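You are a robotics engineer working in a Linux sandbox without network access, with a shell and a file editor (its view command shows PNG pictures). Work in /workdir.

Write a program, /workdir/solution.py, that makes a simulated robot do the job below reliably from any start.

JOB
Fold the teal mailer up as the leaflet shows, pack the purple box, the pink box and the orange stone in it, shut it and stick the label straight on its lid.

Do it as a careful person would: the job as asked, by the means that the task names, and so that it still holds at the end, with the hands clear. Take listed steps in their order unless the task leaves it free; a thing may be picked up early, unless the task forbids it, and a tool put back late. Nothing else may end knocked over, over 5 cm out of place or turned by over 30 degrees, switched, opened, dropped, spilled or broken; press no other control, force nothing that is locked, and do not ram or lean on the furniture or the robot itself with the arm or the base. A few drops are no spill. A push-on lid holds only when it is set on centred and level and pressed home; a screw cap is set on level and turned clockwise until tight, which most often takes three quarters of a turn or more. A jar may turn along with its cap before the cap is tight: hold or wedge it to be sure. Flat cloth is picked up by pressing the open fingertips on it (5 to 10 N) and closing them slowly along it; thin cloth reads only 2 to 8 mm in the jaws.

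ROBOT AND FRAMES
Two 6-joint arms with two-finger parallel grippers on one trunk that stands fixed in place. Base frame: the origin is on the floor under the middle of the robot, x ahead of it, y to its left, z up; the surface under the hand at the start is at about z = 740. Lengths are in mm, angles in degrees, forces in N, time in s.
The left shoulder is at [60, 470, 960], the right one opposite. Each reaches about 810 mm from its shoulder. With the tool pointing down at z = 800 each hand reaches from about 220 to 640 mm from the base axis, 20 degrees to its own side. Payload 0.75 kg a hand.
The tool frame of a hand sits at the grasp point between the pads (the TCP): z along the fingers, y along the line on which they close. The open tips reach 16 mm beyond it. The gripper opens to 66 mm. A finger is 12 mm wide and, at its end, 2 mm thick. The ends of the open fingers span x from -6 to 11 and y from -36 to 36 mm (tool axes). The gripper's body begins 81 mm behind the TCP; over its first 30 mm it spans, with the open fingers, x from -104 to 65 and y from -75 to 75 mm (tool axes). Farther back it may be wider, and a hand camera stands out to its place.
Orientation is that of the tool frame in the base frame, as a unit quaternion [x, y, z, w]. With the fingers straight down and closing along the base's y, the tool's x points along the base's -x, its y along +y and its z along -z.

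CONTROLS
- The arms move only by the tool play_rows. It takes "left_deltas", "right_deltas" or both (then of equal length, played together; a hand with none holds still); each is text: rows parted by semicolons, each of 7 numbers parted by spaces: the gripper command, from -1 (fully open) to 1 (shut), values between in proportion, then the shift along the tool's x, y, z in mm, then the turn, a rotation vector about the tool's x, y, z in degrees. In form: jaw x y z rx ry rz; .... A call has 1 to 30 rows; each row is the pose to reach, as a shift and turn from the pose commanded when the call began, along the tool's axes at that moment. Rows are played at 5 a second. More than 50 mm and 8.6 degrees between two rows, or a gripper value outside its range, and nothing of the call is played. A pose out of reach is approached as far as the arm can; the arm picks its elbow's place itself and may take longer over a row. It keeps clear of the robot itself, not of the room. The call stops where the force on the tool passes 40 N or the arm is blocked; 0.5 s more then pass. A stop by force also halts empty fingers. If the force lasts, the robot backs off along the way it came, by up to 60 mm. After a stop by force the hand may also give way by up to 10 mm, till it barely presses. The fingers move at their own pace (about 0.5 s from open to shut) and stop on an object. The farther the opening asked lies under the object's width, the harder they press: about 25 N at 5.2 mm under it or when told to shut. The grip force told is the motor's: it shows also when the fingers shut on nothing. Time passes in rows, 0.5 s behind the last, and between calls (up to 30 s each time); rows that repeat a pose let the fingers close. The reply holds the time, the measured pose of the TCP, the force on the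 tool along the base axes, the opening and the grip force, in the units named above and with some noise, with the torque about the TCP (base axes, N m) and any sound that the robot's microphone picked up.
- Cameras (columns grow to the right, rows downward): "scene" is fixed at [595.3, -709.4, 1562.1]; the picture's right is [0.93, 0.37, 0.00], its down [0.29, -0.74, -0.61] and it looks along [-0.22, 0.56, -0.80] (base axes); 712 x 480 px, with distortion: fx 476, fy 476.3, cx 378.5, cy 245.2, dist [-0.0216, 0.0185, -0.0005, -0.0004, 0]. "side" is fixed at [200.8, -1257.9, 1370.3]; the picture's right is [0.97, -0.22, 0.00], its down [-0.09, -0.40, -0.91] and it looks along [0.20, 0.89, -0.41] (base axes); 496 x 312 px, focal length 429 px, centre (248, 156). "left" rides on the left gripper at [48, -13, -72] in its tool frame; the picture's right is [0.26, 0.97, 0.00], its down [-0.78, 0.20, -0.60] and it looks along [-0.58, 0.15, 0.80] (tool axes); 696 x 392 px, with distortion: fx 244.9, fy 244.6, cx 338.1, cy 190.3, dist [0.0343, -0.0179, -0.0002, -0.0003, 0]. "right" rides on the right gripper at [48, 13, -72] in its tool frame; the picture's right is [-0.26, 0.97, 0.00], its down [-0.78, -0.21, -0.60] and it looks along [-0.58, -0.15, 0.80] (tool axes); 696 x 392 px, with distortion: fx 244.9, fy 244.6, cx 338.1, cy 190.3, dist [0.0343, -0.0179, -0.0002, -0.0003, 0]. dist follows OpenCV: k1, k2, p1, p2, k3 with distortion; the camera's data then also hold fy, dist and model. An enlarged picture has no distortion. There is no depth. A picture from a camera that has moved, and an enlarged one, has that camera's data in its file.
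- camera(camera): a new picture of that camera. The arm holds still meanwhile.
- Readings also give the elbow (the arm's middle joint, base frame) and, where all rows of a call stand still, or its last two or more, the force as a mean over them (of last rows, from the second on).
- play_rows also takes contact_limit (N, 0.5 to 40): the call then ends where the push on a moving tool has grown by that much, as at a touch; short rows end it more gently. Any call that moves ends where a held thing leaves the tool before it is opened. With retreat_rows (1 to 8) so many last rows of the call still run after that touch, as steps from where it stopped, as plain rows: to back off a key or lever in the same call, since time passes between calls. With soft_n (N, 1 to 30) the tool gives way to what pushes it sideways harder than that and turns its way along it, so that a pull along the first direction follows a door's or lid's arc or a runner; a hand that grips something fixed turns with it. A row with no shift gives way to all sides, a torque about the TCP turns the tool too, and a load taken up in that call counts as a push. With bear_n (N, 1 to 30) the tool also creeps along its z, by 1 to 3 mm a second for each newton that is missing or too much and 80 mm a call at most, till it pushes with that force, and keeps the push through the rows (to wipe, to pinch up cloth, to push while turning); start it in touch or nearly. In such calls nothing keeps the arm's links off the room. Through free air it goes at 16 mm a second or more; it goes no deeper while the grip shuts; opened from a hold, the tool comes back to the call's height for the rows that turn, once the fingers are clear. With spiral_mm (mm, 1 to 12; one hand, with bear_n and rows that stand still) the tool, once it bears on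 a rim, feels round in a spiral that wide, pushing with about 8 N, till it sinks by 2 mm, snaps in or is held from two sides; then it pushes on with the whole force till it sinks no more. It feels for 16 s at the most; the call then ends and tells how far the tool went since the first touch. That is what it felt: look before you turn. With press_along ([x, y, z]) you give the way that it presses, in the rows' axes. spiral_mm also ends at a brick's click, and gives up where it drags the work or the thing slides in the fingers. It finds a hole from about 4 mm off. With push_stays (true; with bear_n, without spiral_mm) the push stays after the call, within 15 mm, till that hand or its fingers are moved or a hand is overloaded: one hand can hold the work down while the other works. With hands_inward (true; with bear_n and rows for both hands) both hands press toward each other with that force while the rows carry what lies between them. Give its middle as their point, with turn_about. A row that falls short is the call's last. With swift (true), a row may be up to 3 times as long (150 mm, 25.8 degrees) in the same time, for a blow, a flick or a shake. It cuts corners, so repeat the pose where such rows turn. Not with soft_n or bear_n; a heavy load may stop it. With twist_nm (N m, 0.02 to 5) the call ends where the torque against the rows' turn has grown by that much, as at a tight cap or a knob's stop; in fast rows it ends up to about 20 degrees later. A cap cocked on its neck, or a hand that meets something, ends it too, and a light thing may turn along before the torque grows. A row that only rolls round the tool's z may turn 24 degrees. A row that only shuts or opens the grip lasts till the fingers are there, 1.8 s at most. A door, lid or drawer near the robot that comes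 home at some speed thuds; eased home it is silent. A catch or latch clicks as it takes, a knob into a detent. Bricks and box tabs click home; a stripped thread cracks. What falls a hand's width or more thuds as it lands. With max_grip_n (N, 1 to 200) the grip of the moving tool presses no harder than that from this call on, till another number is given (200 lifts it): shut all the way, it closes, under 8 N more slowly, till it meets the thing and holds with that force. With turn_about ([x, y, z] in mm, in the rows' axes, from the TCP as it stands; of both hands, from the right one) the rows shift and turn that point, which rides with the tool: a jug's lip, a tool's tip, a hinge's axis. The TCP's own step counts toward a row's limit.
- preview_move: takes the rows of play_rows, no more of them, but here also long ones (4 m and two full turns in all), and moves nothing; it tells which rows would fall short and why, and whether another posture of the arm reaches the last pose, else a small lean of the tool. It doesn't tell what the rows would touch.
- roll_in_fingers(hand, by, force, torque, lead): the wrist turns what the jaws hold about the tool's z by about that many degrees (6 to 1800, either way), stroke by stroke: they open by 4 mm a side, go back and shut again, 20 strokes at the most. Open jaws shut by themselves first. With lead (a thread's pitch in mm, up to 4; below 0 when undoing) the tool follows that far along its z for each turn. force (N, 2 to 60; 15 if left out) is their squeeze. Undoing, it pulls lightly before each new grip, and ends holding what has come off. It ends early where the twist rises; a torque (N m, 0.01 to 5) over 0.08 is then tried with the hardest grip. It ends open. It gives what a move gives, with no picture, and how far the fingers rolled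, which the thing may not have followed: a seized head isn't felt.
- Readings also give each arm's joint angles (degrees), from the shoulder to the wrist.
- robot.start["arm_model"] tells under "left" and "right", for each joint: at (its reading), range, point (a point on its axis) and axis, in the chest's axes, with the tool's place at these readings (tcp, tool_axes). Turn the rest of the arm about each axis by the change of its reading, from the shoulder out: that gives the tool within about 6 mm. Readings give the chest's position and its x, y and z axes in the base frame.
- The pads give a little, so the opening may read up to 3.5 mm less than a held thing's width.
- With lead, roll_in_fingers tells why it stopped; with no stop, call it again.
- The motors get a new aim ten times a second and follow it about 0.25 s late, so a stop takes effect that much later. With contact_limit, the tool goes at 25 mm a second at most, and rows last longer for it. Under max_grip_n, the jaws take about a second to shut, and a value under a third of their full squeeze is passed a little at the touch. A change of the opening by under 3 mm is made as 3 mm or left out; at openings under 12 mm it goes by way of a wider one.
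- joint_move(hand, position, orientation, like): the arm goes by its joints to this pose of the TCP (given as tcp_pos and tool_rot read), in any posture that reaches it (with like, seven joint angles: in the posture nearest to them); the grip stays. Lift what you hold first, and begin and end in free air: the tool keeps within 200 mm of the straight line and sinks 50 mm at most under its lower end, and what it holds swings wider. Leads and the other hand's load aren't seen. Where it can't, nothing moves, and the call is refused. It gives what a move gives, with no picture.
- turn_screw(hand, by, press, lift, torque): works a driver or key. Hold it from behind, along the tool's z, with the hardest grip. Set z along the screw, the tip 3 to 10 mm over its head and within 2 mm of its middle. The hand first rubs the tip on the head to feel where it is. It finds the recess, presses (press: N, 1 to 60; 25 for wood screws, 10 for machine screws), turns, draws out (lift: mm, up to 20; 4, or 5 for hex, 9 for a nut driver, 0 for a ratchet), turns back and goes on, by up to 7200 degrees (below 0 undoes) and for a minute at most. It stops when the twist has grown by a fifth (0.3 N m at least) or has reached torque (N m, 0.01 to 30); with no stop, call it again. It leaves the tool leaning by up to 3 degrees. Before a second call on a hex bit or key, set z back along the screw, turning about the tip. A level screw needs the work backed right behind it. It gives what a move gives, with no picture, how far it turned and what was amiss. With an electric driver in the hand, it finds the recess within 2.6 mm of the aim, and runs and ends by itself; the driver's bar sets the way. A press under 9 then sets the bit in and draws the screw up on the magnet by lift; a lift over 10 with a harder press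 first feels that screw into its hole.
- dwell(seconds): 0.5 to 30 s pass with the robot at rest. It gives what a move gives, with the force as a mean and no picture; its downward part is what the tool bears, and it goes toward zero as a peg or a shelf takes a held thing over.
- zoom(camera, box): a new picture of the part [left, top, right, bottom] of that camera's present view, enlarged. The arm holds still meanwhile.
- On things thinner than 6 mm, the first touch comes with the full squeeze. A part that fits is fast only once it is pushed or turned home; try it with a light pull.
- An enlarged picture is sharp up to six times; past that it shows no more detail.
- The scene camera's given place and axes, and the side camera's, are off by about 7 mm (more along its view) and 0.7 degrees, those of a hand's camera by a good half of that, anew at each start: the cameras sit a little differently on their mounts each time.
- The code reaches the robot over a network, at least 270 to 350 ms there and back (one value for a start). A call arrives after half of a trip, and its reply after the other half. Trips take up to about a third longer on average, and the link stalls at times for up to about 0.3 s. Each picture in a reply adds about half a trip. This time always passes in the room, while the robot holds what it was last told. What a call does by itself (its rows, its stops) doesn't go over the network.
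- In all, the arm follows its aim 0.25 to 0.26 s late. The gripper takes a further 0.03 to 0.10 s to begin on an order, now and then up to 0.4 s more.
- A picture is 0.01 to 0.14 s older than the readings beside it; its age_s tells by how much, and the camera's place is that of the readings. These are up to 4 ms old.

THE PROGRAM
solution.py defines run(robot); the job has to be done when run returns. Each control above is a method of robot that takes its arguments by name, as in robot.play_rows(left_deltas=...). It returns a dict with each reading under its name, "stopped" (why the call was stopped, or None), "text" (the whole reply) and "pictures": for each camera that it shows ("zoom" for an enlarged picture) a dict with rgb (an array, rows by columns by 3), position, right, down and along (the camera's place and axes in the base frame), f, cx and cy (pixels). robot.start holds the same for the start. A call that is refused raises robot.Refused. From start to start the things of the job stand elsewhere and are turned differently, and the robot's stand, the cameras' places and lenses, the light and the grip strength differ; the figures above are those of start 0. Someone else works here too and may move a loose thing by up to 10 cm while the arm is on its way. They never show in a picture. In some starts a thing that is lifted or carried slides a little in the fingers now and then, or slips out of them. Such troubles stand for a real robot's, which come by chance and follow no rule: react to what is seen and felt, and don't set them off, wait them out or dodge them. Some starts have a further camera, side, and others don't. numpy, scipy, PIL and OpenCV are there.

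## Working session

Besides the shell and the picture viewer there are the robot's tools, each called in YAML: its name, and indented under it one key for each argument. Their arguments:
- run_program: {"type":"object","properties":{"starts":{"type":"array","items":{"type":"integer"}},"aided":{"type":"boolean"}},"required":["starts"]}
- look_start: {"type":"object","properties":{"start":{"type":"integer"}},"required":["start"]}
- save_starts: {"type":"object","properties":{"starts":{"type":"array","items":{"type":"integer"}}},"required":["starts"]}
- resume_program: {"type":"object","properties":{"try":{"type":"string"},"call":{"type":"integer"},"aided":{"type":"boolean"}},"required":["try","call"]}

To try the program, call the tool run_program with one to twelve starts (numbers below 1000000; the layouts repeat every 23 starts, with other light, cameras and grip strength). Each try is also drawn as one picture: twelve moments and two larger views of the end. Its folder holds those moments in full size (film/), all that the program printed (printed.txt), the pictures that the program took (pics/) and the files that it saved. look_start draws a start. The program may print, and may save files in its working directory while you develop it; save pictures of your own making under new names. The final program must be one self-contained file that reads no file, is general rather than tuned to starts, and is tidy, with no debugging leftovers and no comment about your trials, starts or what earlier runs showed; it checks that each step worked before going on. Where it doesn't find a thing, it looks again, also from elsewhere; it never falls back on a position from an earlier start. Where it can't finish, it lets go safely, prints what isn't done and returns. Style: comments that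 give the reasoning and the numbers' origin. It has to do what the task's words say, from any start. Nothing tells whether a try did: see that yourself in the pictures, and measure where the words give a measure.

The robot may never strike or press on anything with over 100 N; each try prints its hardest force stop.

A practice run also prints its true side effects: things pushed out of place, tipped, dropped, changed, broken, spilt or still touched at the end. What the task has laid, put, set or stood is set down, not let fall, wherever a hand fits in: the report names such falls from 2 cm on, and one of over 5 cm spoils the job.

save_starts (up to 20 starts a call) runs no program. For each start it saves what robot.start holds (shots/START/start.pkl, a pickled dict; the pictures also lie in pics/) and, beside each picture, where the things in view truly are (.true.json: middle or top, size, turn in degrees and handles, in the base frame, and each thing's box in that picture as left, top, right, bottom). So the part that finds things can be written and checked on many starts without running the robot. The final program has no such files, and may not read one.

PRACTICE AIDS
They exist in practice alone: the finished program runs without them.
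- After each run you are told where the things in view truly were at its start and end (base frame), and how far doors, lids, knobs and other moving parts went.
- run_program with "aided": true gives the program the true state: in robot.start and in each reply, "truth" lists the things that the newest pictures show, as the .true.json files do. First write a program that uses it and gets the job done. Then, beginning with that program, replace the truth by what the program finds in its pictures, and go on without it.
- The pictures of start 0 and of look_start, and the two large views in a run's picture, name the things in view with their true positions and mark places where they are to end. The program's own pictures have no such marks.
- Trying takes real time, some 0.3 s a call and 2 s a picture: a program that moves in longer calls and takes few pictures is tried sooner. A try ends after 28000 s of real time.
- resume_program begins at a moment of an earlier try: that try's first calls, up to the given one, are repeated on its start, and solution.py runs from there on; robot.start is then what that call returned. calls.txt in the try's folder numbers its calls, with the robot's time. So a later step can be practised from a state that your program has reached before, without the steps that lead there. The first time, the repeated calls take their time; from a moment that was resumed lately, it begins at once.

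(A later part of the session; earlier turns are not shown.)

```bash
    first, last, turn = start.at(*PIVOT)[:2], goal.at(*PIVOT)[:2], wrap(goal.yaw - start.yaw)
    found = []
    for swing in (turn, turn - 360 * np.sign(turn)):
        found.append([(*first, 0), (*last, swing)])
        for x, y, early, late in itertools.product(range(380, 540, 30), range(-120, 300, 30), (0, 0.3), (1, 0.7)):
            found.append([(*first, 0), (x, y, early * swing), (x, y, late * swing), (*last, swing)])

    def lengths(corners):
        return np.linalg.norm(np.diff(corners, axis=0) * (1, 1, 3), axis=1)      # a degree moves the blank's rim by some 3 mm

    for corners in sorted(found, key=lambda corners: lengths(corners).sum()):
        marks = np.r_[0, np.cumsum(lengths(corners) + 1e-6)]
        places = np.column_stack([np.interp(np.linspace(0, marks[-1], int(marks[-1] / 15) + 2), marks, c) for c in np.transpose(corners)])
        yield [start.copy(x=x - dx, y=y - dy, yaw=start.yaw + swing) for x, y, swing in places for dx, dy, _ in [about_z(start.yaw + swing) @ PIVOT]]


class Mover(Porter):
    def take_hold(self, side, above, station, thickest=6):
        """Pinch card. One layer reads about 2 mm in the jaws, a finished side wall 9."""
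        self.travel(side, above)
        self.go(side, [station], step=15, settle=True)
        self.go(side, [station[:2] + (SHUT,)] * 4, max_grip_n=200)
        if not 1.0 < self.arms[side].opening < thickest:
            raise Trouble(f"the {side} hand has not got hold of the card")

    def bear_down(self, side, force):
        """The arms give 4 mm for each newton sideways, so a hand holds the mailer by pressing it on the table."""
        arm = self.arms[side]
        self.go(side, [arm.pushing(arm.tip() + (arm.jaw,), -force * UP)], step=5, free=False)

    def let_go(self, side, distance=55):
        station = self.arms[side].tip() + (SHUT,)
        self.go(side, [station] + [backed(station, 0, jaw_for(40))] * 2 + [backed(station, distance, jaw_for(40))], step=20)

    def press(self, side, stations):
        above, station = stations
        self.travel(side, above)
        self.go(side, [raised(station, 8)])
        self.go(side, [station, self.arms[side].pushing(station, -15 * UP)], step=4, free=False)

    def lift_off(self, side):
        tip, R = self.arms[side].tip()
        self.go(side, [(tip, R), (tip + UP * 80, R)], free=False)

    def leeway(self, mailer):
        """How far the mailer stays from what must not be moved, and from tipping off the table."""
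        points = card_points(mailer)
        fixed = [thing.solid.distance(points).min() for name, thing in self.things.items() if name not in GOODS]
        return min(plate_distance(points), self.on_table(mailer.at(0, 30, 0)) - 50, *fixed)

    def route(self, goal):
        ends = min(self.leeway(self.mailer), self.leeway(goal)) - 3
        for wanted in (min(25, ends), min(10, ends)):
            for route in routes(self.mailer, goal):
                if all(self.leeway(mailer) > wanted for mailer in some(route, 7) + route):
                    return route
        raise Trouble("there is no room to move the mailer")

    def plan_leg(self, side, route):
        """The hold with which this hand gets the mailer farthest along the route."""
        start, ways = route[0], []
        for touched, holds in handles(start):
            for cost, (above, grip) in self.rank(side, holds, self.around(side, [*touched, *GOODS], others=[]), 20):
                path = [(mailer.at(*start.local(grip[0])), about_z(mailer.yaw - start.yaw) @ grip[1], SHUT) for mailer in route[1:]]
                ways += [(cost + 8 * (len(path) - end) + 30 * (end < len(path)), [above, grip] + path[:end]) for end in range(1, len(path) + 1)]
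        cost, stations = self.best(side, ways, self.around(side, [*PANELS, *GOODS], others=[]))
        return cost, side, stations

    def carry(self, goal):
        """Slide the mailer to the goal, changing hands as often as the wrists need."""
        for _ in range(6):
            route = self.route(goal)
            _, side, stations = cheapest(self.plan_leg(side, route) for side in SIDES)
            if stations is None:
                raise Trouble("the hands get no hold of the mailer")
            self.clear(np.vstack([card_points(mailer) for mailer in route]))
            above, grip, *path = stations
            self.approach(side, stations)
            self.take_hold(side, above, grip, 12)
            self.go(side, [raised(station[:2], 6) for station in [grip] + path] + path[-1:], step=15, turn=5, free=False)
            self.mailer = route[len(path)]
            self.let_go(side)
            self.locate()
            if np.hypot(goal.x - self.mailer.x, goal.y - self.mailer.y) + 3 * abs(wrap(goal.yaw - self.mailer.yaw)) < 20:
                return
        raise Trouble("the mailer does not get to where it is wanted")

    def better_place(self, plan, cost):
        """A place where the plan costs so much less than here that the move is worth it, or None."""
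        places = []
        for x, y, yaw in itertools.product((355, 380, 405, 430), range(-90, 240, 30), (-78, -90, -102)):
            place = self.mailer.copy(x=x, y=y, yaw=yaw)
            leeway = self.leeway(place)
            if leeway > 10 and self.on_table(card_points(place, ["floor"])) > 5:
                places.append((abs(x - WORKPLACE.x) / 5 + abs(y - WORKPLACE.y) / 12 + abs(yaw - WORKPLACE.yaw) / 3 + max(0, 60 - leeway) / 3, place))
        found = []
        for prior, place in sorted(places, key=lambda p: p[0]):
            total = prior + plan(place)[0]
            if np.isfinite(total):
                found.append((total, place))
            if len(found) >= 8:
                break
        total, place = cheapest(found)[:2]
        return place if total + 15 < cost else None

    def staged(self, plan, purpose, easy=30):
        """A plan's outcome, less its cost. Unless it is easy where the mailer lies, the mailer is first slid to a better place."""
        found = plan(self.mailer)
        goal = self.better_place(plan, found[0]) if found[0] > easy else None
        if goal:
            self.carry(goal)
            found = plan(self.mailer)
        if np.isinf(found[0]):
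            raise Trouble(f"the hands have no room to {purpose}")
        return found[1:]
E
cat > src/h_fold.py <<'E'


# ---------------------------------------------------------------- folding the tray

# How far each crease is bent so that it springs back to where it is wanted: the front wall and the
# ears nearly upright, the sides half way up, the wings just past square.
PEAKS = {"front": 142, "front ear": 160, "back ear": 164, "outer": 82, "wing": 172}


def peak_of(name):
    return PEAKS.get(name) or PEAKS[name[:-2]]


def rest_after(peak):
    """The angle that a crease springs back to, as measured on the ears and walls."""
    return 0.56 * (peak - 6.5)


def swung(mailer, name):
    """The mailer at some moments while this crease is bent."""
    return [mailer.folded({name: a}) for a in np.linspace(mailer.angles[name], peak_of(name), 8)]


def all_points(stations):
    return np.vstack([np.vstack(hand_points(station)) for station in stations])


class Edge:
    """A free edge of the flat blank: the panel that folds, a point of its crease, the way out, and how far the edge is."""

    def __init__(self, mailer, name, along):
        _, crease, out, _ = PANELS[name]
        self.aside = abs(along) * (name == "front")
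        self.length = {"front": 57.4, "outer": 121.9}.get(name.split(" ")[0], 49.5)
        self.width = 182 if name == "front" else 54
        self.start = max(mailer.angles[name], np.degrees(13 / self.length))      # where a finger fits under it
        self.crease, self.out = mailer.at(*(crease + along * np.abs(cross(out, UP)))), mailer.axes @ out

    def way(self, angle):
        return self.out * cosd(angle) + UP * sind(angle)

    def at(self, radius, angle, off=0.0):
        """A point off the panel's outer face."""
        return self.crease + UP * CARD / 2 + radius * self.way(angle) + (CARD / 2 + off) * self.way(angle - 90)


def edges(mailer, name):
    """Places to work on a panel's edge: the middle of an ear's straight end, both sides of the front wall's notch."""
    return [Edge(mailer, name, along) for along in ((-65, -38, 38, 65) if name == "front" else (75,) if "ear" in name else (-25, 0, 25))]


def rake_stations(edge, slant, roll, tilt):
    def grip(opening, rise):
        """The outer tip on the table just beyond the edge, and the inner one this far above the card."""
        R = leaning(edge.out, np.degrees(np.arcsin((CARD + rise) / opening)), slant, roll)
        outer = edge.at(edge.length + 4.5, 0) + UP * low_corner(R)
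        return outer - R[:, 1] * np.sign(R[:, 1] @ edge.out) * opening / 2, R, jaw_for(opening)

    start, tip_up = grip(66, 0.3), turned(cross(edge.out, UP) * tilt)
    closing = [grip(66 - 3.2 * k, rise) for k, rise in enumerate((-0.5, -0.9, -1.2, -1.5, -1.7, -1.9), 1)]
    tip, R, jaw = closing[3]
    return [raised(start, 45), start] + closing + [(edge.crease + tip_up @ (tip - edge.crease), tip_up @ R, jaw)]


def sweep_stations(edge, peak, R, opening):
    outward = R[:, 1] * np.sign(R[:, 1] @ edge.out)
    finger = np.degrees(np.arctan2(-R[2, 2], -R[:, 2] @ edge.out))
    lowest = TABLE + 2 + low_corner(R)

    def station(angle):
        """The edge lies on the outer finger's pad, until the panel stands steeper than the finger and its tip takes over."""
        if angle >= finger:
            tip = edge.at(edge.length - 14, angle)
        else:
            tip = edge.at(edge.length, angle)
            tip = tip + R[:, 2] * min((tip[2] - lowest) / -R[2, 2], np.interp(angle - edge.start, [15, 45], [11, 14]))
        return tip - outward * opening / 2, R, jaw_for(opening)

    arc = [station(a) for a in np.linspace(edge.start, peak, int(abs(peak - edge.start) * edge.length / 500) + 2)]
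    outside = (arc[0][0] + 10 * edge.out,) + arc[0][1:]
    return [raised(outside, 50), outside] + arc


def sweep_ways(mailer, name):
    for edge, lean, slant, roll in itertools.product(edges(mailer, name), (30, 20), (0, -15, 15, -30, 30), (0, 180)):
        yield ((30 - lean) / 2 + abs(slant) / 5 + edge.aside / 8,
               sweep_stations(edge, peak_of(name), leaning(edge.out, lean, slant, roll), 50 if lean == 30 else 66))


def ear_ways(mailer, name):
    """Ways to push an ear of the upright front wall round with the shut fingers."""
    # Where it meets the ear's top edge, the pair of fingers is about 22 mm thick.
    path = [mailer.folded({name: a}).on(name, TAGS[name[-1]] * 131, -82, -12) for a in np.linspace(mailer.angles[name] - 25, peak_of(name), 14)]
    for turn in range(0, 360, 45):
        arc = [(point, leaning(about_z(turn) @ mailer.axes[:, 0], 0), SHUT) for point in path]
        yield 0, [raised(arc[0], 50)] + arc


def raise_ways(mailer, tag):
    """Ways to pinch a back ear and swing the back wall up by it, as far as the hand can lean."""
    name, start = "back ear " + tag, mailer.angles["back"]
    normal = mailer.frames()[name][0][:, 2]
    lid = card_points(mailer, branch("lid"))
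    for spot, lean, roll in itertools.product(((111, 95), (120, 86)), range(-20, 31, 7), (0, 180)):
        R = tool_axes(np.cross(normal, np.cross(normal, turned(mailer.axes[:, 0] * lean) @ UP)), normal) @ about_z(roll)
        grip = (mailer.on(name, TAGS[tag] * spot[0], spot[1]), R, jaw_for(36))
        if hand_distance(grip, lid) >= 8:
            for end in {min(89, start + gain) for gain in range(30, 71, 6)}:
                arc = [carried(grip, name, mailer, mailer.folded({"back": start + f * (end - start), name: mailer.angles[name] * (1 - f) + 88 * f}))
                       for f in np.linspace(0, 1, 9)[1:]]
                yield 2 * max(0, 48 - end) if start < 20 else 2 * (89 - end) + 40 * (end < 89), [backed(grip, 55), grip] + arc


def swung_by(mailer, stations):
    """The mailer once a hand has swung its back wall through these stations."""
    return mailer.folded({"back": mailer.angles["back"] + turn_of(stations[-1][1] @ stations[1][1].T) @ mailer.axes[:, 0]})


def roll_stations(mailer, tag, slant, lean, roll, swing):
    """The inner fingertip pushes the side up, over and down inside; the outer one comes down behind the wall.

    With a swing, the outer finger starts that far round towards the front wall. It pushes that wall upright
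    just when the side's top closes over the ear, which then keeps it so."""
    s = TAGS[tag]
    out, rear = s * mailer.axes[:, 0], mailer.axes[:, 1]
    along = -25 if swing else 0

    def inner_tip(total, lean, swing, depth=0):
        """The inner pad's end and the tool's axes, with the side's end folded over by total."""
        R = leaning(out, lean, s * slant) @ about_z(s * swing)
        top = min(0.72 * total, 88)
        normal = out * cosd(total) + UP * sind(total)
        x, z = HALF_X - 7 * sind(top) - 43 * sind(total), 59.5 + 7 * cosd(top) + 43 * cosd(total)
        reach = (4.85 + 0.35 * depth) * abs(R[:, 0] @ normal) + (2.2 + 0.39 * depth) * max(0, R[:, 1] @ normal)
        return mailer.at(s * x, along, z) + normal * (CARD / 2 + reach), R

    def station(pad, R, opening):
        return pad + R[:, 1] * opening / 2, R @ about_z(roll), jaw_for(opening)

    def to_front(pad, R):
        return station(pad, R, (mailer.local(pad)[1] + 53 + 4.85 * abs(R[:, 0] @ rear)) / -(R[:, 1] @ rear))

    def to_side(pad, R, spare):
        return station(pad, R, min(66, (95 + spare - s * mailer.local(pad)[0]) / (R[:, 1] @ out)))

    # At first the side's edge rides on the finger's back, 14 mm from its end.
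    pad, R = inner_tip(0, lean, swing, 14)
    pad = pad - out * 14 * sind(lean)
    stations = [station(pad + 122 * (out * cosd(a) + UP * (sind(a) - 1)), R, 20) for a in np.linspace(mailer.angles["outer " + tag] - 6, 90, 6)]
    stations += [station(*inner_tip(total, lean, swing), opening) for total, opening in ((20, 45), (40, 66), (60, 66), (80, 66), (100, 66))]
    if swing:
        stations += [to_front(*inner_tip(total, lean, swing)) for total in (100, 115)]
        stations += [station(*inner_tip(115, lean, swing * f), 66) for f in (1, 0.67, 0.33)]
    for total, spare in ((115, 8), (127, 1), (140, 0), (152, 0), (162, 0)):
        stations.append(to_side(*inner_tip(total, np.interp(total, [115, 162], [lean, 4]), 0), spare))
    # Rocking the shut jaws lifts the tabs over the floor, then draws them into their slots.
    stations += [(mailer.at(s * 90, along, 18), leaning(out, lean, s * slant, roll), SHUT) for lean in (4, 8, -4)]
    return [raised(stations[0], 50)] + stations


def roll_ways(mailer, tag):
    swing = 0 if any(mailer.angles["inner " + t] > 75 for t in TAGS) else 60
    for slant, lean, roll in itertools.product((16, 10, 24), (12, 4, 20), (0, 180)):
        yield abs(slant - 16) / 4 + abs(lean - 12) / 4, roll_stations(mailer, tag, slant, lean, roll, swing)


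def rolled(mailer, tag):
    return mailer.folded({"front": 88, **{name: 90 for name in side_panels(tag)}})


def seat_ways(mailer, tag, along):
    s = TAGS[tag]
    for turn, slant, roll in itertools.product((90, 60, 120), (8, 16), (0, 180)):
        station = (mailer.at(s * 87.5, along, 62), leaning(s * mailer.axes[:, 0], 0, s * slant, s * turn + roll), SHUT)
        yield abs(turn - 90) / 10 + slant / 8, [raised(station, 40), station]


class Folder(Mover):
    # ------------------------------------------------------------ creasing

    def rake_ways(self, mailer, name):
        for edge in edges(mailer, name):
            if self.on_table(edge.at(edge.length, 0)) > 14:
                for slant, roll, tilt in itertools.product((0, -10, 10, -20, 20, -30, 30), (0, 180), (38, 31)):
                    yield edge.aside / 30 + abs(slant) * 0.8 + (38 - tilt), rake_stations(edge, slant, roll, tilt)

    def rake(self, side, name, stations):
        """Pinch a flat panel between a fingertip at its edge and one pressing near its crease, and tip it up."""
        arm, edge = self.arms[side], edges(self.mailer, name)[0]
        _, start, *closing, end = stations
        swing = turn_of(end[1] @ closing[3][1].T)
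        self.approach(side, stations)
        self.go(side, [raised(start, 7), start, arm.pushing(start, -3 * UP)], step=5, free=False)
        # The hand levels out as the jaws close, until the inner tip drags the edge against the outer one.
        for station in closing:
            self.go(side, [arm.pushing(station, -12 * UP - 2.5 * edge.out)] * 2, free=False, max_grip_n=10)
            if arm.opening > 33 * (1 - station[2]) + 0.8 and self.reply[side + "_gripper_force"] > 7:
                break
        hinge = edge.crease + edge.out * (4.5 + min(edge.length - arm.opening, 0)) + UP * CARD
        turns = [turned(unit(swing) * a) for a in np.r_[2, np.linspace(7, np.linalg.norm(swing), 6)]]
        path = [(hinge + Q @ (station[0] - hinge), Q @ station[1], jaw_for(arm.opening - 9)) for Q in turns]
        self.go(side, [arm.pushing(s, -11 * UP) for s in path], turn=8, free=False, max_grip_n=6)
        # The inner tip comes out of the crease upright, while the outer one swings clear of the edge.
        leave = [arm.pushing(s[:2] + (OPEN,), -2 * UP) for s in path[:2:-1]]
        self.go(side, leave + [raised(backed(path[3], 0, OPEN), h) for h in (6, 50)], turn=8, free=False, max_grip_n=200)
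        self.mailer = self.mailer.folded({name: rest_after(np.linalg.norm(swing) - 4.5)})
        self.locate(name)
        if self.mailer.angles[name] < 7:
            raise Trouble(f"the edge of the {name} has not come up")

    def press_ways(self, side, mailer):
        home = unit((self.arms[side].points[1] - mailer.at(0, 0, 0)) * (1, 1, 0))
        leans = [(home, 10)] + [(about_z(heading) @ home, lean) for heading in (0, -35, 35) for lean in (25, 40)]
        for x, y, (out, lean), roll in itertools.product((-65, -35, 0, 35, 65), (-20, 31), leans, (0, 90, -90)):
            station = (mailer.at(x, y, CARD + 1), leaning(out, lean, 0, roll), SHUT)
            yield abs(lean - 25) / 5 + abs(x) / 7, [raised(station, 70), station]

    def hoisted(self, side, point):
        """The station of a hand on the front wall that tips the blank about the flap's end, so that this point rises 20 mm."""
        tip, R = self.arms[side].tip()
        hinge, Q = self.mailer.at(0, 264, 0), turned(self.mailer.axes[:, 0] * np.degrees(20 / (self.mailer.local(point)[1] - 264)))
        return hinge + Q @ (tip - hinge), Q @ R, SHUT

    def sweep(self, side, name, stations, holder):
        """Set a finger against a panel's edge and push it over.

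        A holder on the front wall first lifts the blank, so that the finger gets under an edge that lies flat."""
        arm, edge = self.arms[side], edges(self.mailer, name)[0]
        _, outside, *arc = stations
        angles = np.linspace(edge.start, peak_of(name), len(arc))
        if holder:
            down = self.arms[holder].tip() + (SHUT,)
            self.go(holder, [self.hoisted(holder, outside[0])], step=12, free=False)
        self.go(side, [raised(outside, 6), outside], step=15)
        arc = [arm.pushing(s, -edge.out * np.interp(a, [15, 40], [edge.width / 60, 0])) for s, a in zip(arc, angles)]
        self.go(side, arc[:1], step=4, free=False)
        if holder:
            self.go(holder, [down], step=8, free=False)
            self.bear_down(holder, 10)
        self.go(side, arc[1:], step=12, free=False)
        rest = rest_after(peak_of(name))
        back = [s for s, a in zip(arc, angles) if a > rest - 600 / edge.length][::-1]
        clear = (back[-1][0] + 22 * edge.way(rest),) + back[-1][1:]
        self.go(side, back[1:] + [clear, raised(clear, 40)], step=15)

    def push_round(self, side, name, stations, start):
        """Push a panel round along an arc that begins at this angle, and go back with it to where it comes to rest."""
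        arc = stations[1:]
        self.go(side, arc[:1], step=15)
        self.go(side, arc[1:], step=10, free=False)
        back = [s for s, a in zip(arc, np.linspace(start, peak_of(name), len(arc))) if a > rest_after(peak_of(name)) - 28][::-1]
        self.go(side, back + [backed(back[-1], 50)], step=15)

    def plan_crease(self, mailer, name):
        """One hand bends a crease. The other holds the front wall, or presses on the floor as long as that wall is down."""
        ways = list((ear_ways if "front ear" in name else sweep_ways)(mailer, name))
        by_wall = name != "front" and mailer.angles["front"] > 60
        return cheapest(self.pair(side, ways, branch(name), pinch_ways(mailer, "front") if by_wall else self.press_ways(other_side(side), mailer),
                                  ["front"] * by_wall, swung(mailer, name)) for side in SIDES)

    def plan_start(self, mailer, name):
        """With nothing to lift the blank by, a flat edge has to be raked up before it can be bent."""
        cost, side, stations = self.either(self.rake_ways(mailer, name), GOODS, mailer)
        return (cost + self.plan_crease(mailer.folded({name: 15}), name)[0] if stations else cost), side, stations

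    def crease(self, name):
        rest = rest_after(peak_of(name))
        if self.mailer.angles[name] > rest - 10:
            return
        by_wall = name != "front" and self.mailer.angles["front"] > 60
        if not by_wall and self.mailer.angles[name] < 9:
            side, stations = self.staged(lambda mailer: self.plan_start(mailer, name), f"lift the {name}", 45 if handles(self.mailer) else np.inf)
            self.clear(all_points(stations))
            self.rake(side, name, stations)
        side, work, hold = self.staged(lambda mailer: self.plan_crease(mailer, name), f"fold the {name}", 30 if by_wall else np.inf)
        holder = other_side(side)
        self.clear(all_points(work))
        self.approach(side, work)
        if by_wall:
            self.take_hold(holder, *hold)
            # Left to itself the wall sinks back a little each time that it is held.
            self.go(holder, [carried(hold[1], "front", self.mailer, self.mailer.folded({"front": 80}))], free=False)
        else:
            self.press(holder, hold)
        if "front ear" in name:
            self.bear_down(holder, 10)
            self.push_round(side, name, work, self.mailer.angles[name] - 25)
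        else:
            self.sweep(side, name, work, holder if by_wall else None)
        self.mailer = self.mailer.folded({name: rest})
        (self.let_go if by_wall else self.lift_off)(holder)
        self.locate(name)
        if self.mailer.angles[name] < rest - 10:
            raise Trouble(f"the {name} has not stayed up")

    def make_handle(self):
        """Fold up the first panel. Where the front wall is out of reach, a back ear serves to pull the blank into place."""
        if not handles(self.mailer):
            cost, name = cheapest((self.plan_start(self.mailer, name)[0] + 25 * (name != "front"), name) for name in ("front", "back ear L", "back ear R"))
            if np.isinf(cost):
                raise Trouble("the hands cannot get at any edge of the blank")
            self.crease(name)

    # ------------------------------------------------------------ raising the back wall, rolling the sides

    def plan_raise(self, mailer, side, others=()):
        return self.best(side, raise_ways(mailer, TAG_OF[side]), self.around(side, [*branch("back"), *GOODS], [mailer], list(others)))

    def plan_roll(self, mailer, side, others):
        tag = TAG_OF[side]
        return self.best(side, roll_ways(mailer, tag), self.around(side, [*side_panels(tag), "front", *GOODS], [mailer], others))

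    def plan_wall(self, mailer, side, ways, others):
        return self.best(side, ways, self.around(side, side_panels(TAG_OF[side]), [mailer], others))

    def plan_tray(self, mailer, first):
        """The cost of raising the back wall, beginning with this hand, and of rolling both sides after that."""
        total, side, held = 0, first, []
        while mailer.angles["back"] < 86 or not held:
            cost, stations = self.plan_raise(mailer, side, held)
            if stations is None:
                return np.inf, first
            total, side, held, mailer = total + cost, other_side(side), stations[-1:], swung_by(mailer, stations)
        for side in (side, other_side(side)):
            total += self.plan_roll(mailer, side, held)[0]
            mailer = rolled(mailer, TAG_OF[side])
            cost, stations = self.plan_wall(mailer, side, wall_ways(mailer, TAG_OF[side]), held)
            total, held = total + cost + self.plan_wall(mailer, side, seat_ways(mailer, TAG_OF[side], -20), held)[0], (stations or [])[-1:]
        return total, first

    def raise_back(self, side):
        """Hand over hand, as no hand can lean through a right angle. Returns the hand that ends up holding the wall."""
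        self.park(other_side(side))
        for turn in range(4):
            stations = self.plan_raise(self.mailer, side, [self.station(other_side(side))])[1]
            if stations is None:
                break
            above, grip, *arc = stations
            self.take_hold(side, above, grip)
            if turn:
                self.let_go(other_side(side))
                self.park(other_side(side))
            self.go(side, [self.arms[side].pushing(s, -2 * UP) for s in arc], turn=5, free=False)
            self.mailer = swung_by(self.mailer, stations)
            upright = self.mailer.angles["back"] > 86
            if upright:
                self.bear_down(side, 8)
            self.locate(sides=[other_side(side)])
            if upright:
                return side
            side = other_side(side)
        raise Trouble("the back wall does not come upright")

    def roll(self, side):
        """Roll a side over the ears and press its tabs home, while the other hand holds the tray."""
        arm, tag, holder = self.arms[side], TAG_OF[side], [self.station(other_side(side))]
        stations = self.plan_roll(self.mailer, side, holder)[1]
        if stations is None:
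            raise Trouble(f"the {side} hand has no room to roll the side")
        self.clicks = 0
        self.travel(side, stations[0])
        self.go(side, stations[1:2], step=15)
        self.go(side, stations[2:-3], step=7, free=False)
        for station in stations[-3:]:
            self.go(side, [arm.pushing(station, -8 * UP)] * 4, turn=3, free=False, max_grip_n=200)
        if not 6 < arm.opening < 11:
            raise Trouble(f"the {side} side has not closed over the ears")
        self.let_go(side)
        self.mailer = rolled(self.mailer, tag)
        for along, force in ((-20, 20), (10, 25), (-20, 30)):
            stations = self.plan_wall(self.mailer, side, seat_ways(self.mailer, tag, along), holder)[1]
            if stations:
                above, station = stations
                self.travel(side, above)
                self.go(side, [raised(station, 8)], settle=True)
                self.go(side, [station] + [arm.pushing(station, -f * UP) for f in (force / 2, force, force)], step=5, free=False)
                self.go(side, [station, above], step=10, free=False)
            if self.clicks >= 2:
                return
        raise Trouble(f"the tabs of the {side} side have not clicked home")

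    def hold_wall(self, side):
        stations = self.plan_wall(self.mailer, side, wall_ways(self.mailer, TAG_OF[side]), [self.station(other_side(side))])[1]
        if stations is None:
            raise Trouble(f"the {side} hand has no room to hold the tray")
        self.take_hold(side, *stations, 12)
        self.bear_down(side, 10)

    def locked_sides(self):
        return [side for side in SIDES if self.mailer.angles["inner " + TAG_OF[side]] > 75]

    def build_tray(self):
        """The back wall has to be held until one side is locked over its ear."""
        if not self.locked_sides():
            first, = self.staged(lambda mailer: cheapest(self.plan_tray(mailer, side) for side in SIDES), "raise the walls", 60)
            holder = self.raise_back(first)
            self.roll(other_side(holder))
            self.hold_wall(other_side(holder))
            self.let_go(holder)
        elif len(self.locked_sides()) == 1:
            self.hold_wall(*self.locked_sides())
        else:
            return
        holder, = self.locked_sides()
        self.locate(sides=[other_side(holder)])
        self.roll(other_side(holder))
        self.let_go(holder)
        self.locate()
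E
cat > src/i_lid.py <<'E'


# ---------------------------------------------------------------- packing and shutting

# The three do not fit side by side with room for fingers, so the long box goes across the other two.
# All stay clear of the walls, where the lid's wings and flap come down.
# name: X and Y in the mailer, the height of what it lies on, the turn of its long side.
BERTHS = {"orange stone": (-28, 4, CARD, 90), "pink box": (37, 4, CARD, 90), "purple box": (3, 4, CARD + 18, 0)}


def berth_of(mailer, name):
    x, y, z, turn = BERTHS[name]
    return Thing(mailer.at(x, y, z + GOODS[name][2] / 2), mailer.yaw + turn, GOODS[name])


def touching(mailer, name, spot, R):
    """The station at which the shut fingers, with their tips over this spot, just touch the panel's outer face."""
    Q, t = mailer.frames()[name]
    local = np.vstack([FINGER.points, FINGER.points * (1, -1, 1)]) @ R.T @ Q + (*spot, 0)
    depth = local[inside(PANELS[name][3], local[:, :2]), 2].max()
    return t + Q @ vec(*spot, -CARD / 2 - depth), R, SHUT


def lid_ways(mailer, tag):
    """Ways to take the upright lid from above, just under the flap's crease."""
    Q = mailer.frames()["lid"][0]
    for x, slant, roll in itertools.product((20, 45), (0, 15, 30), (0, 180)):
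        R = turned(Q[:, 2] * slant * -TAGS[tag]) @ tool_axes(-Q[:, 1], Q[:, 2]) @ about_z(roll)
        station = (mailer.on("lid", TAGS[tag] * x, 200), R, jaw_for(40))
        yield slant / 8 + x / 10, [backed(station, 85), station]


def wing_ways(mailer, tag):
    """Ways to push a wing round with the shut fingers, from behind the upright lid."""
    s, name = TAGS[tag], "wing " + tag
    for lean, slant, roll in itertools.product((25, 40), (15, 30, 45), range(0, 360, 45)):
        arc = [touching(mailer.folded({name: a}), name, (s * 120, 176), leaning(-mailer.axes[:, 1], np.interp(a, [0, 100], [5, lean]), -s * slant, roll))
               for a in np.linspace(mailer.angles[name] - 20, peak_of(name), 16)]
        yield 0, [raised(arc[0], 50)] + arc


def steady_ways(mailer, tag):
    """Ways to press the box on the table by the outer edge of a side wall."""
    s = TAGS[tag]
    for lean, roll in itertools.product((20, 30, 40), (0, 180)):
        station = (mailer.at(s * 91, -10, 62.5), leaning(s * mailer.axes[:, 0], lean, 0, roll), SHUT)
        yield abs(lean - 30) / 5, [raised(station, 50), station]


def flap_ways(mailer, tag):
    """Ways to pinch the flap and bend it forward. The lid is left where it stands."""
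    Q = mailer.frames()["flap"][0]
    for x, slant, roll, peak in itertools.product((10, 30), (0, 15, 30), (0, 180), (100, 90, 80)):
        R = turned(Q[:, 2] * slant * -TAGS[tag]) @ tool_axes(-Q[:, 1], Q[:, 2]) @ about_z(roll)
        grip = (mailer.on("flap", TAGS[tag] * x, 228), R, jaw_for(40))
        arc = [carried(grip, "flap", mailer, mailer.folded({"flap": a})) for a in np.linspace(mailer.angles["flap"], peak, 9)[1:]]
        yield slant / 8 + (100 - peak), [backed(grip, 60), grip] + arc


def shut_ways(mailer, tag):
    """The near finger bends the flap down and in, so that it passes inside the front wall; the far one takes the lid home."""
    s, rear = TAGS[tag], mailer.axes[:, 1]
    for x, slant, roll in itertools.product((10, 30), (0, 15, 30), (0, 180)):
        def tips(lid, flap):
            shape = mailer.folded({"lid": lid, "flap": flap})
            return shape.on("flap", s * x, np.interp(lid, [15, 50, 64, 73], [252, 244, 243, 233]), -CARD / 2), shape.on("lid", s * x, 181, -CARD / 2)

        def station(near, far):
            across = unit(far - near)
            R = turned(across * s * slant) @ tool_axes(cross(across, mailer.axes[:, 0]), across) @ about_z(roll)
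            return (near + far) / 2 - R[:, 2] * 5 * sind(slant), R, jaw_for(np.linalg.norm(far - near))

        span = 66 * unit(rear + 0.3 * UP)
        stations = [station(tips(*a)[0], tips(*a)[0] + span) for a in ((0, mailer.angles["flap"] - 12), (4, 60), (14, 75), (28, 88), (40, 98))]
        stations += [station(*tips(*a)) for a in ((48, 108), (50, 118), (58, 118), (66, 114), (73, 104))]
        stations += [station(tips(lid, 90)[1] - opening * (rear * cosd(lean) + UP * sind(lean)), tips(lid, 90)[1])
                     for lid, opening, lean in ((81, 44, 12), (90, 50, 8))]
        yield slant / 8, [raised(stations[0], 35)] + stations


class Closer(Folder):
    def pack(self, name):
        """Lay one of the goods in its berth, and see that it is there."""
        self.spot(name)
        self.shift(name, berth_of(self.mailer, name))
        self.locate()
        self.spot(name)
        corners = np.abs(self.mailer.local(self.things[name].solid.points) - (0, 2, 0))
        if corners[:, 0].max() > 76 or corners[:, 1].max() > 54:
            raise Trouble(f"the {name} does not lie where it should")

    def plan_wing(self, mailer, side):
        name = "wing " + TAG_OF[side]
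        return self.pair(side, wing_ways(mailer, TAG_OF[side]), [name], lid_ways(mailer, TAG_OF[other_side(side)]), ["lid", "flap"], swung(mailer, name))

    def fold_wing(self, side):
        """One hand holds the lid while the other folds a wing."""
        name, holder = "wing " + TAG_OF[side], other_side(side)
        _, work, hold = self.staged(lambda mailer: self.plan_wing(mailer, side), f"fold the {name}", np.inf)
        self.approach(side, work)
        self.take_hold(holder, *hold)
        self.bear_down(holder, 4)
        self.push_round(side, name, work, self.mailer.angles[name] - 20)
        self.mailer = self.mailer.folded({name: rest_after(peak_of(name))})
        self.let_go(holder, 85)
        self.locate(name)
        if self.mailer.angles[name] < 84:
            raise Trouble(f"the {name} has not stayed in")

    def plan_lid(self, mailer, ways):
        """One hand works on the lid while the other presses the box down."""
        return cheapest(self.pair(side, ways(mailer, TAG_OF[side]), branch("lid"), steady_ways(mailer, tag), side_panels(tag) + ["wing " + tag], [mailer])
                        for side, tag in zip(SIDES, "RL"))

    def steadied(self, ways, purpose):
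        side, work, hold = self.staged(lambda mailer: self.plan_lid(mailer, ways), purpose, np.inf)
        self.approach(side, work)
        self.press(other_side(side), hold)
        return side, work

    def fold_flap(self):
        side, (above, grip, *arc) = self.steadied(flap_ways, "fold the flap")
        self.take_hold(side, above, grip)
        self.go(side, arc, turn=5, free=False)
        self.go(side, arc[-2:3:-1], turn=5, free=False)
        self.let_go(side)
        self.mailer = self.mailer.folded({"flap": rest_after(self.mailer.angles["flap"] + np.linalg.norm(turn_of(arc[-1][1] @ grip[1].T)))})
        self.lift_off(other_side(side))
        self.locate("flap")
        if self.mailer.angles["flap"] < 30:
            raise Trouble("the flap has not stayed bent")

    def shut(self):
        side, (_, *path) = self.steadied(shut_ways, "shut the lid")
        self.go(side, path[:1], step=15)
        for part in (path[1:7], path[7:9], path[9:10], path[10:11], path[11:]):
            self.go(side, part, step=5, turn=3, glide=True, free=False)
        self.go(side, [self.arms[side].pushing(path[-1], -8 * UP)], step=4, free=False)
        self.go(side, [path[-1], raised(path[-1], 70)], step=10, free=False)
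        self.mailer = self.mailer.folded({"lid": 88, "flap": 90})
        self.lift_off(other_side(side))
        self.locate("lid")
        if self.mailer.angles["lid"] < 82:
            raise Trouble("the lid has not stayed shut")
E
rm src/h_lid.py src/i_label.py
cat > src/j_label.py <<'E'


# ---------------------------------------------------------------- the label

TAB = 38                 # its free edge bends up about a line this far in
LID = 59.6               # the shut lid's face above the table
STUCK_AT = 18            # the label's middle along the lid, a little to the right as in the leaflet


def label_station(middle, axes, corner, bend, skew, roll, opening=0.0, depth=0.0):
    """The hand at a front corner of the flat label, with that corner bent up into the plane of the pads.

    The fingers lie in that plane, turned by skew from straight ahead. Open jaws have their lower finger under the flat corner."""
    plane = axes @ turned(vec(-bend, 0, 0))
    under = max(0.0, TAB * sind(bend) + 5 - opening / 2) if opening else 0.0
    tip = middle + axes @ vec(corner * 39, TAB - LABEL[1] / 2, 0) + plane @ vec(0, 16 - TAB + depth, -under)
    return tip, plane @ about_z(-skew) @ tool_axes(vec(0, 1, 0), UP) @ about_z(roll), jaw_for(opening)


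def label_ways(mailer, label):
    """Ways to peel the label off by a corner, which alone frees it, and to lay it on the lid."""
    feeder, lid = (vec(*label.middle[:2], FEED), label.axes), (mailer.at(STUCK_AT, 0, LID + 1), mailer.axes)
    for corner, skew, roll, take, lay in itertools.product((1, -1), (-15, 0, 15, 30, 45, 60, 75), (0, 180), (20, 30, 40, 50, 60), (30, 40, 50)):
        hold = (corner, take, -corner * skew, roll)
        opening, depth = min(66, 2 * TAB * sind(take) + 14), TAB * (1 - cosd(take))
        grip, laid = label_station(*feeder, *hold), label_station(*lid, corner, lay, -corner * skew, roll)
        yield (take + lay + abs(skew - 15)) / 10, [label_station(*feeder, *hold, opening, depth - 45), label_station(*feeder, *hold, opening, depth),
                                                   grip, raised(grip, 90), raised(laid, 100), laid, backed(laid, 40, jaw_for(20))]


def find_stuck_label(views, mailer):
    """Where the white label lies on the teal lid, and how well it matched."""
    def evidence(points):
        return vote([view.seen(-view.card, points + UP * (TABLE + LID + 2)) for view in views])

    pattern = [(-1, oblong(*LABEL / 2 + (8, 3))), (1, oblong(*LABEL / 2)), (0.1, oblong(*LABEL / 2 - 7))]
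    _, place, yaw = match(evidence, pattern, region(mailer.at(STUCK_AT, 0, 0), 35), mailer.yaw + np.arange(-30, 31, 3), 2)
    score, place, yaw = match(evidence, pattern, region(place, 4), yaw + np.arange(-3, 3.1, 0.5), 0.5)
    return Thing((*place, TABLE + LID + 1), yaw, (*LABEL, 1)), score


class Labeller(Closer):
    def tack_ways(self, side, mailer):
        """Ways to press the shut fingers on the middle of the label."""
        spot = mailer.at(STUCK_AT, 10, LID + 1)
        home = unit((self.arms[side].points[1] - spot) * (1, 1, 0))
        for heading, lean, roll in itertools.product((0, -40, 40, -80, 80), (10, 25, 40), (0, 90, -90)):
            station = (spot, leaning(about_z(heading) @ home, lean, 0, roll), SHUT)
            yield lean / 8 + abs(heading) / 40, [raised(station, 60), station]

    def plan_label(self, mailer):
        """One hand brings the label; the other tacks it down, or it would stay on the finger."""
        ways = list(label_ways(mailer, self.things["label"]))
        return cheapest(self.pair(side, ways, [*PANELS, "label"], self.tack_ways(other_side(side), mailer), PANELS, [mailer]) for side in SIDES)

    def spot_label(self):
        middle = self.things["label"].middle
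        side = SIDES[int(middle[1] < 0)]
        self.park(other_side(side))
        for distance in (230, 330):
            label, score = find_label([self.peer(side, middle, distance)], region(middle, 130))
            if score > FOUND:
                self.things.update(label=label, feeder=feeder_of(label))
                return
        raise Trouble("the label is not on its feeder")

    def lay_label(self):
        self.spot_label()
        side, stations, tack = self.staged(self.plan_label, "bring the label", np.inf)
        _, at, grip, up, over, laid, _ = stations
        helper = other_side(side)
        self.approach(side, stations)
        self.go(side, [at], step=8, settle=True)
        self.go(side, [grip] * 4, step=5, glide=True, max_grip_n=200)
        self.go(side, [raised(grip, 25)], step=3)
        self.go(side, [up], step=8)
        self.travel(side, over)
        # The label slides on the lid until it is pressed, so it can be put straight first.
        for tries_left in (3, 2, 1, 0):
            self.go(side, [raised(laid, 10)], step=15)
            self.go(side, [laid], step=4, settle=True)
            label, score = find_stuck_label([self.peer(helper, tack[1][0], 220, 25)], self.mailer)
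            if score < FOUND:
                raise Trouble("the label has not come along")
            wanted, turn = self.mailer.at(STUCK_AT, 0, LID + 1), wrap(self.mailer.yaw - label.yaw)
            off = self.mailer.local(label.middle) - self.mailer.local(wanted)
            if not tries_left or (abs(off[0]) < 6 and abs(off[1]) < 1.5 and abs(turn) < 1.5):
                break
            self.go(side, [raised(laid, 10)], step=5)
            laid = (wanted + about_z(turn) @ (laid[0] - label.middle), about_z(turn) @ laid[1], SHUT)
        self.press(helper, tack)
        self.go(side, [backed(laid, 0, jaw_for(10))] * 3)
        self.go(side, [backed(laid, 40, jaw_for(10))], step=3)
        self.lift_off(helper)
        self.park(side)
        del self.things["label"]

    def smooth_ways(self, side):
        """Ways to dab the whole label, from the middle outwards. Wiping would drag the light box along."""
        spots = sorted(itertools.product((-41, -21, 0, 21, 41), (-33, 0, 33)), key=lambda spot: (abs(spot[1]), abs(spot[0])))
        for cost, (_, (_, R, _)) in self.tack_ways(side, self.mailer):
            dabs = [(self.mailer.at(STUCK_AT + x, y, LID + 1), R, SHUT) for x, y in spots]
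            yield cost + 40 * (1 + R[2, 2]), [raised(dabs[0], 60)] + dabs

    def smooth(self):
        self.locate()
        _, side, stations = cheapest((cost, side, stations) for side in SIDES
                                     for cost, stations in [self.best(side, self.smooth_ways(side), self.around(side, PANELS, others=[]))])
        if stations is None:
            raise Trouble("the hands have no room to press the label on")
        self.approach(side, stations)
        for dab in stations[1:]:
            pressed = self.arms[side].pushing(dab, -12 * UP)
            self.go(side, [raised(dab, 8), dab, pressed, pressed, pressed], step=8, free=False)
            self.go(side, [dab, raised(dab, 8)], step=8, free=False)
        self.go(side, [raised(dab, 70)])
        self.locate("lid")
        label, score = find_stuck_label([self.peer(side, self.mailer.at(STUCK_AT, 0, LID), 220)], self.mailer)
        if score < FOUND or abs(wrap(label.yaw - self.mailer.yaw)) > 5 or self.mailer.angles["lid"] < 82:
            raise Trouble("the label does not sit straight on the shut lid")
E
cat > src/k_job.py <<'E'


# ---------------------------------------------------------------- the job

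class Job(Labeller):
    def plan_finish(self, mailer):
        """The cost of all the work on the lid and the label. Once it is packed, the box is best left where it is."""
        total = 0
        for side in ("right", "left"):
            total += self.plan_wing(mailer, side)[0] if total < np.inf else 0
            mailer = mailer.folded({"wing " + TAG_OF[side]: 92})
        for plan, shape in ((lambda m: self.plan_lid(m, flap_ways), {}), (lambda m: self.plan_lid(m, shut_ways), {"flap": 52}),
                            (self.plan_label, {"lid": 88, "flap": 90})):
            total += plan(mailer.folded(shape))[0] if total < np.inf else 0
        return total,

    def steps(self):
        """What is done, how, and which creases have to be measured anew if it goes wrong."""
        steps = [("finding the things", self.survey, None),
                 ("lifting the blank's first edge", self.make_handle, ["front", "back ear L", "back ear R"])]
        steps += [(f"folding the {name}", partial(self.crease, name), [name])
                  for name in ("front", "front ear L", "front ear R", "back ear L", "back ear R", "outer L", "outer R")]
        steps += [("raising the walls and rolling the sides", self.build_tray, ["back", *branch("outer L"), *branch("outer R")]),
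                  ("placing the tray", partial(self.staged, self.plan_finish, "finish the box", 90), [])]
        steps += [(f"packing the {name}", partial(self.pack, name), []) for name in BERTHS]
        steps += [(f"folding the lid's {side} wing", partial(self.fold_wing, side), ["wing " + TAG_OF[side]]) for side in ("right", "left")]
        return steps + [("folding the flap", self.fold_flap, ["flap"]), ("shutting the lid", self.shut, ["lid", "flap"]),
                        ("laying the label on the lid", self.lay_label, []), ("pressing the label on", self.smooth, [])]

    def withdraw(self):
        """Set down what is carried, let go, and take both hands up and aside."""
        for side, arm in self.arms.items():
            tip, R = arm.tip()
            try:
                if self.load and arm.jaw == SHUT and arm.opening > 10:
                    self.go(side, [(vec(*tip[:2], TABLE + 6), R)], step=10, free=False, contact_limit=12)
            except Trouble:
                pass         # it has touched down
        self.load = None
        for side, arm in self.arms.items():
            here = arm.tip() + (jaw_for(arm.opening + 20 * (arm.opening > 1)),)
            try:
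                if here[0][2] < TABLE + 230:
                    self.go(side, [here] * 3 + [backed(here, 50), raised(backed(here, 50), 30)], step=12, free=False, max_grip_n=200)
            except Trouble:
                pass         # it is as far back as it reaches
        for side in SIDES:
            try:
                self.park(side)
            except Trouble:
                pass         # it stays where it was stopped

    def attempt(self, words, step, creases):
        """Do a step, trying up to four times. Returns whether it has worked."""
        for count in range(4):
            try:
                if count and creases is not None:
                    self.locate(*creases)
                step()
                return True
            except (Trouble, self.robot.Refused) as trouble:
                print(f"While {words}: {trouble}.")
                self.withdraw()
        return False


def run(robot):
    job = Job(robot)
    steps = job.steps()
    for k, step in enumerate(steps):
        if not job.attempt(*step):
            print("Not done:", "; ".join(words for words, _, _ in steps[k:]) + ".")
            return
    job.withdraw()
    print("The mailer is folded, packed, shut and labelled.")
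E
sed -i 's/^import re$/import re\nfrom functools import partial/' src/a_base.py; python3 build.py; python3 -m pyflakes solution.py 2>&1 | head
```

```text
python3.13: No module named pyflakes
```

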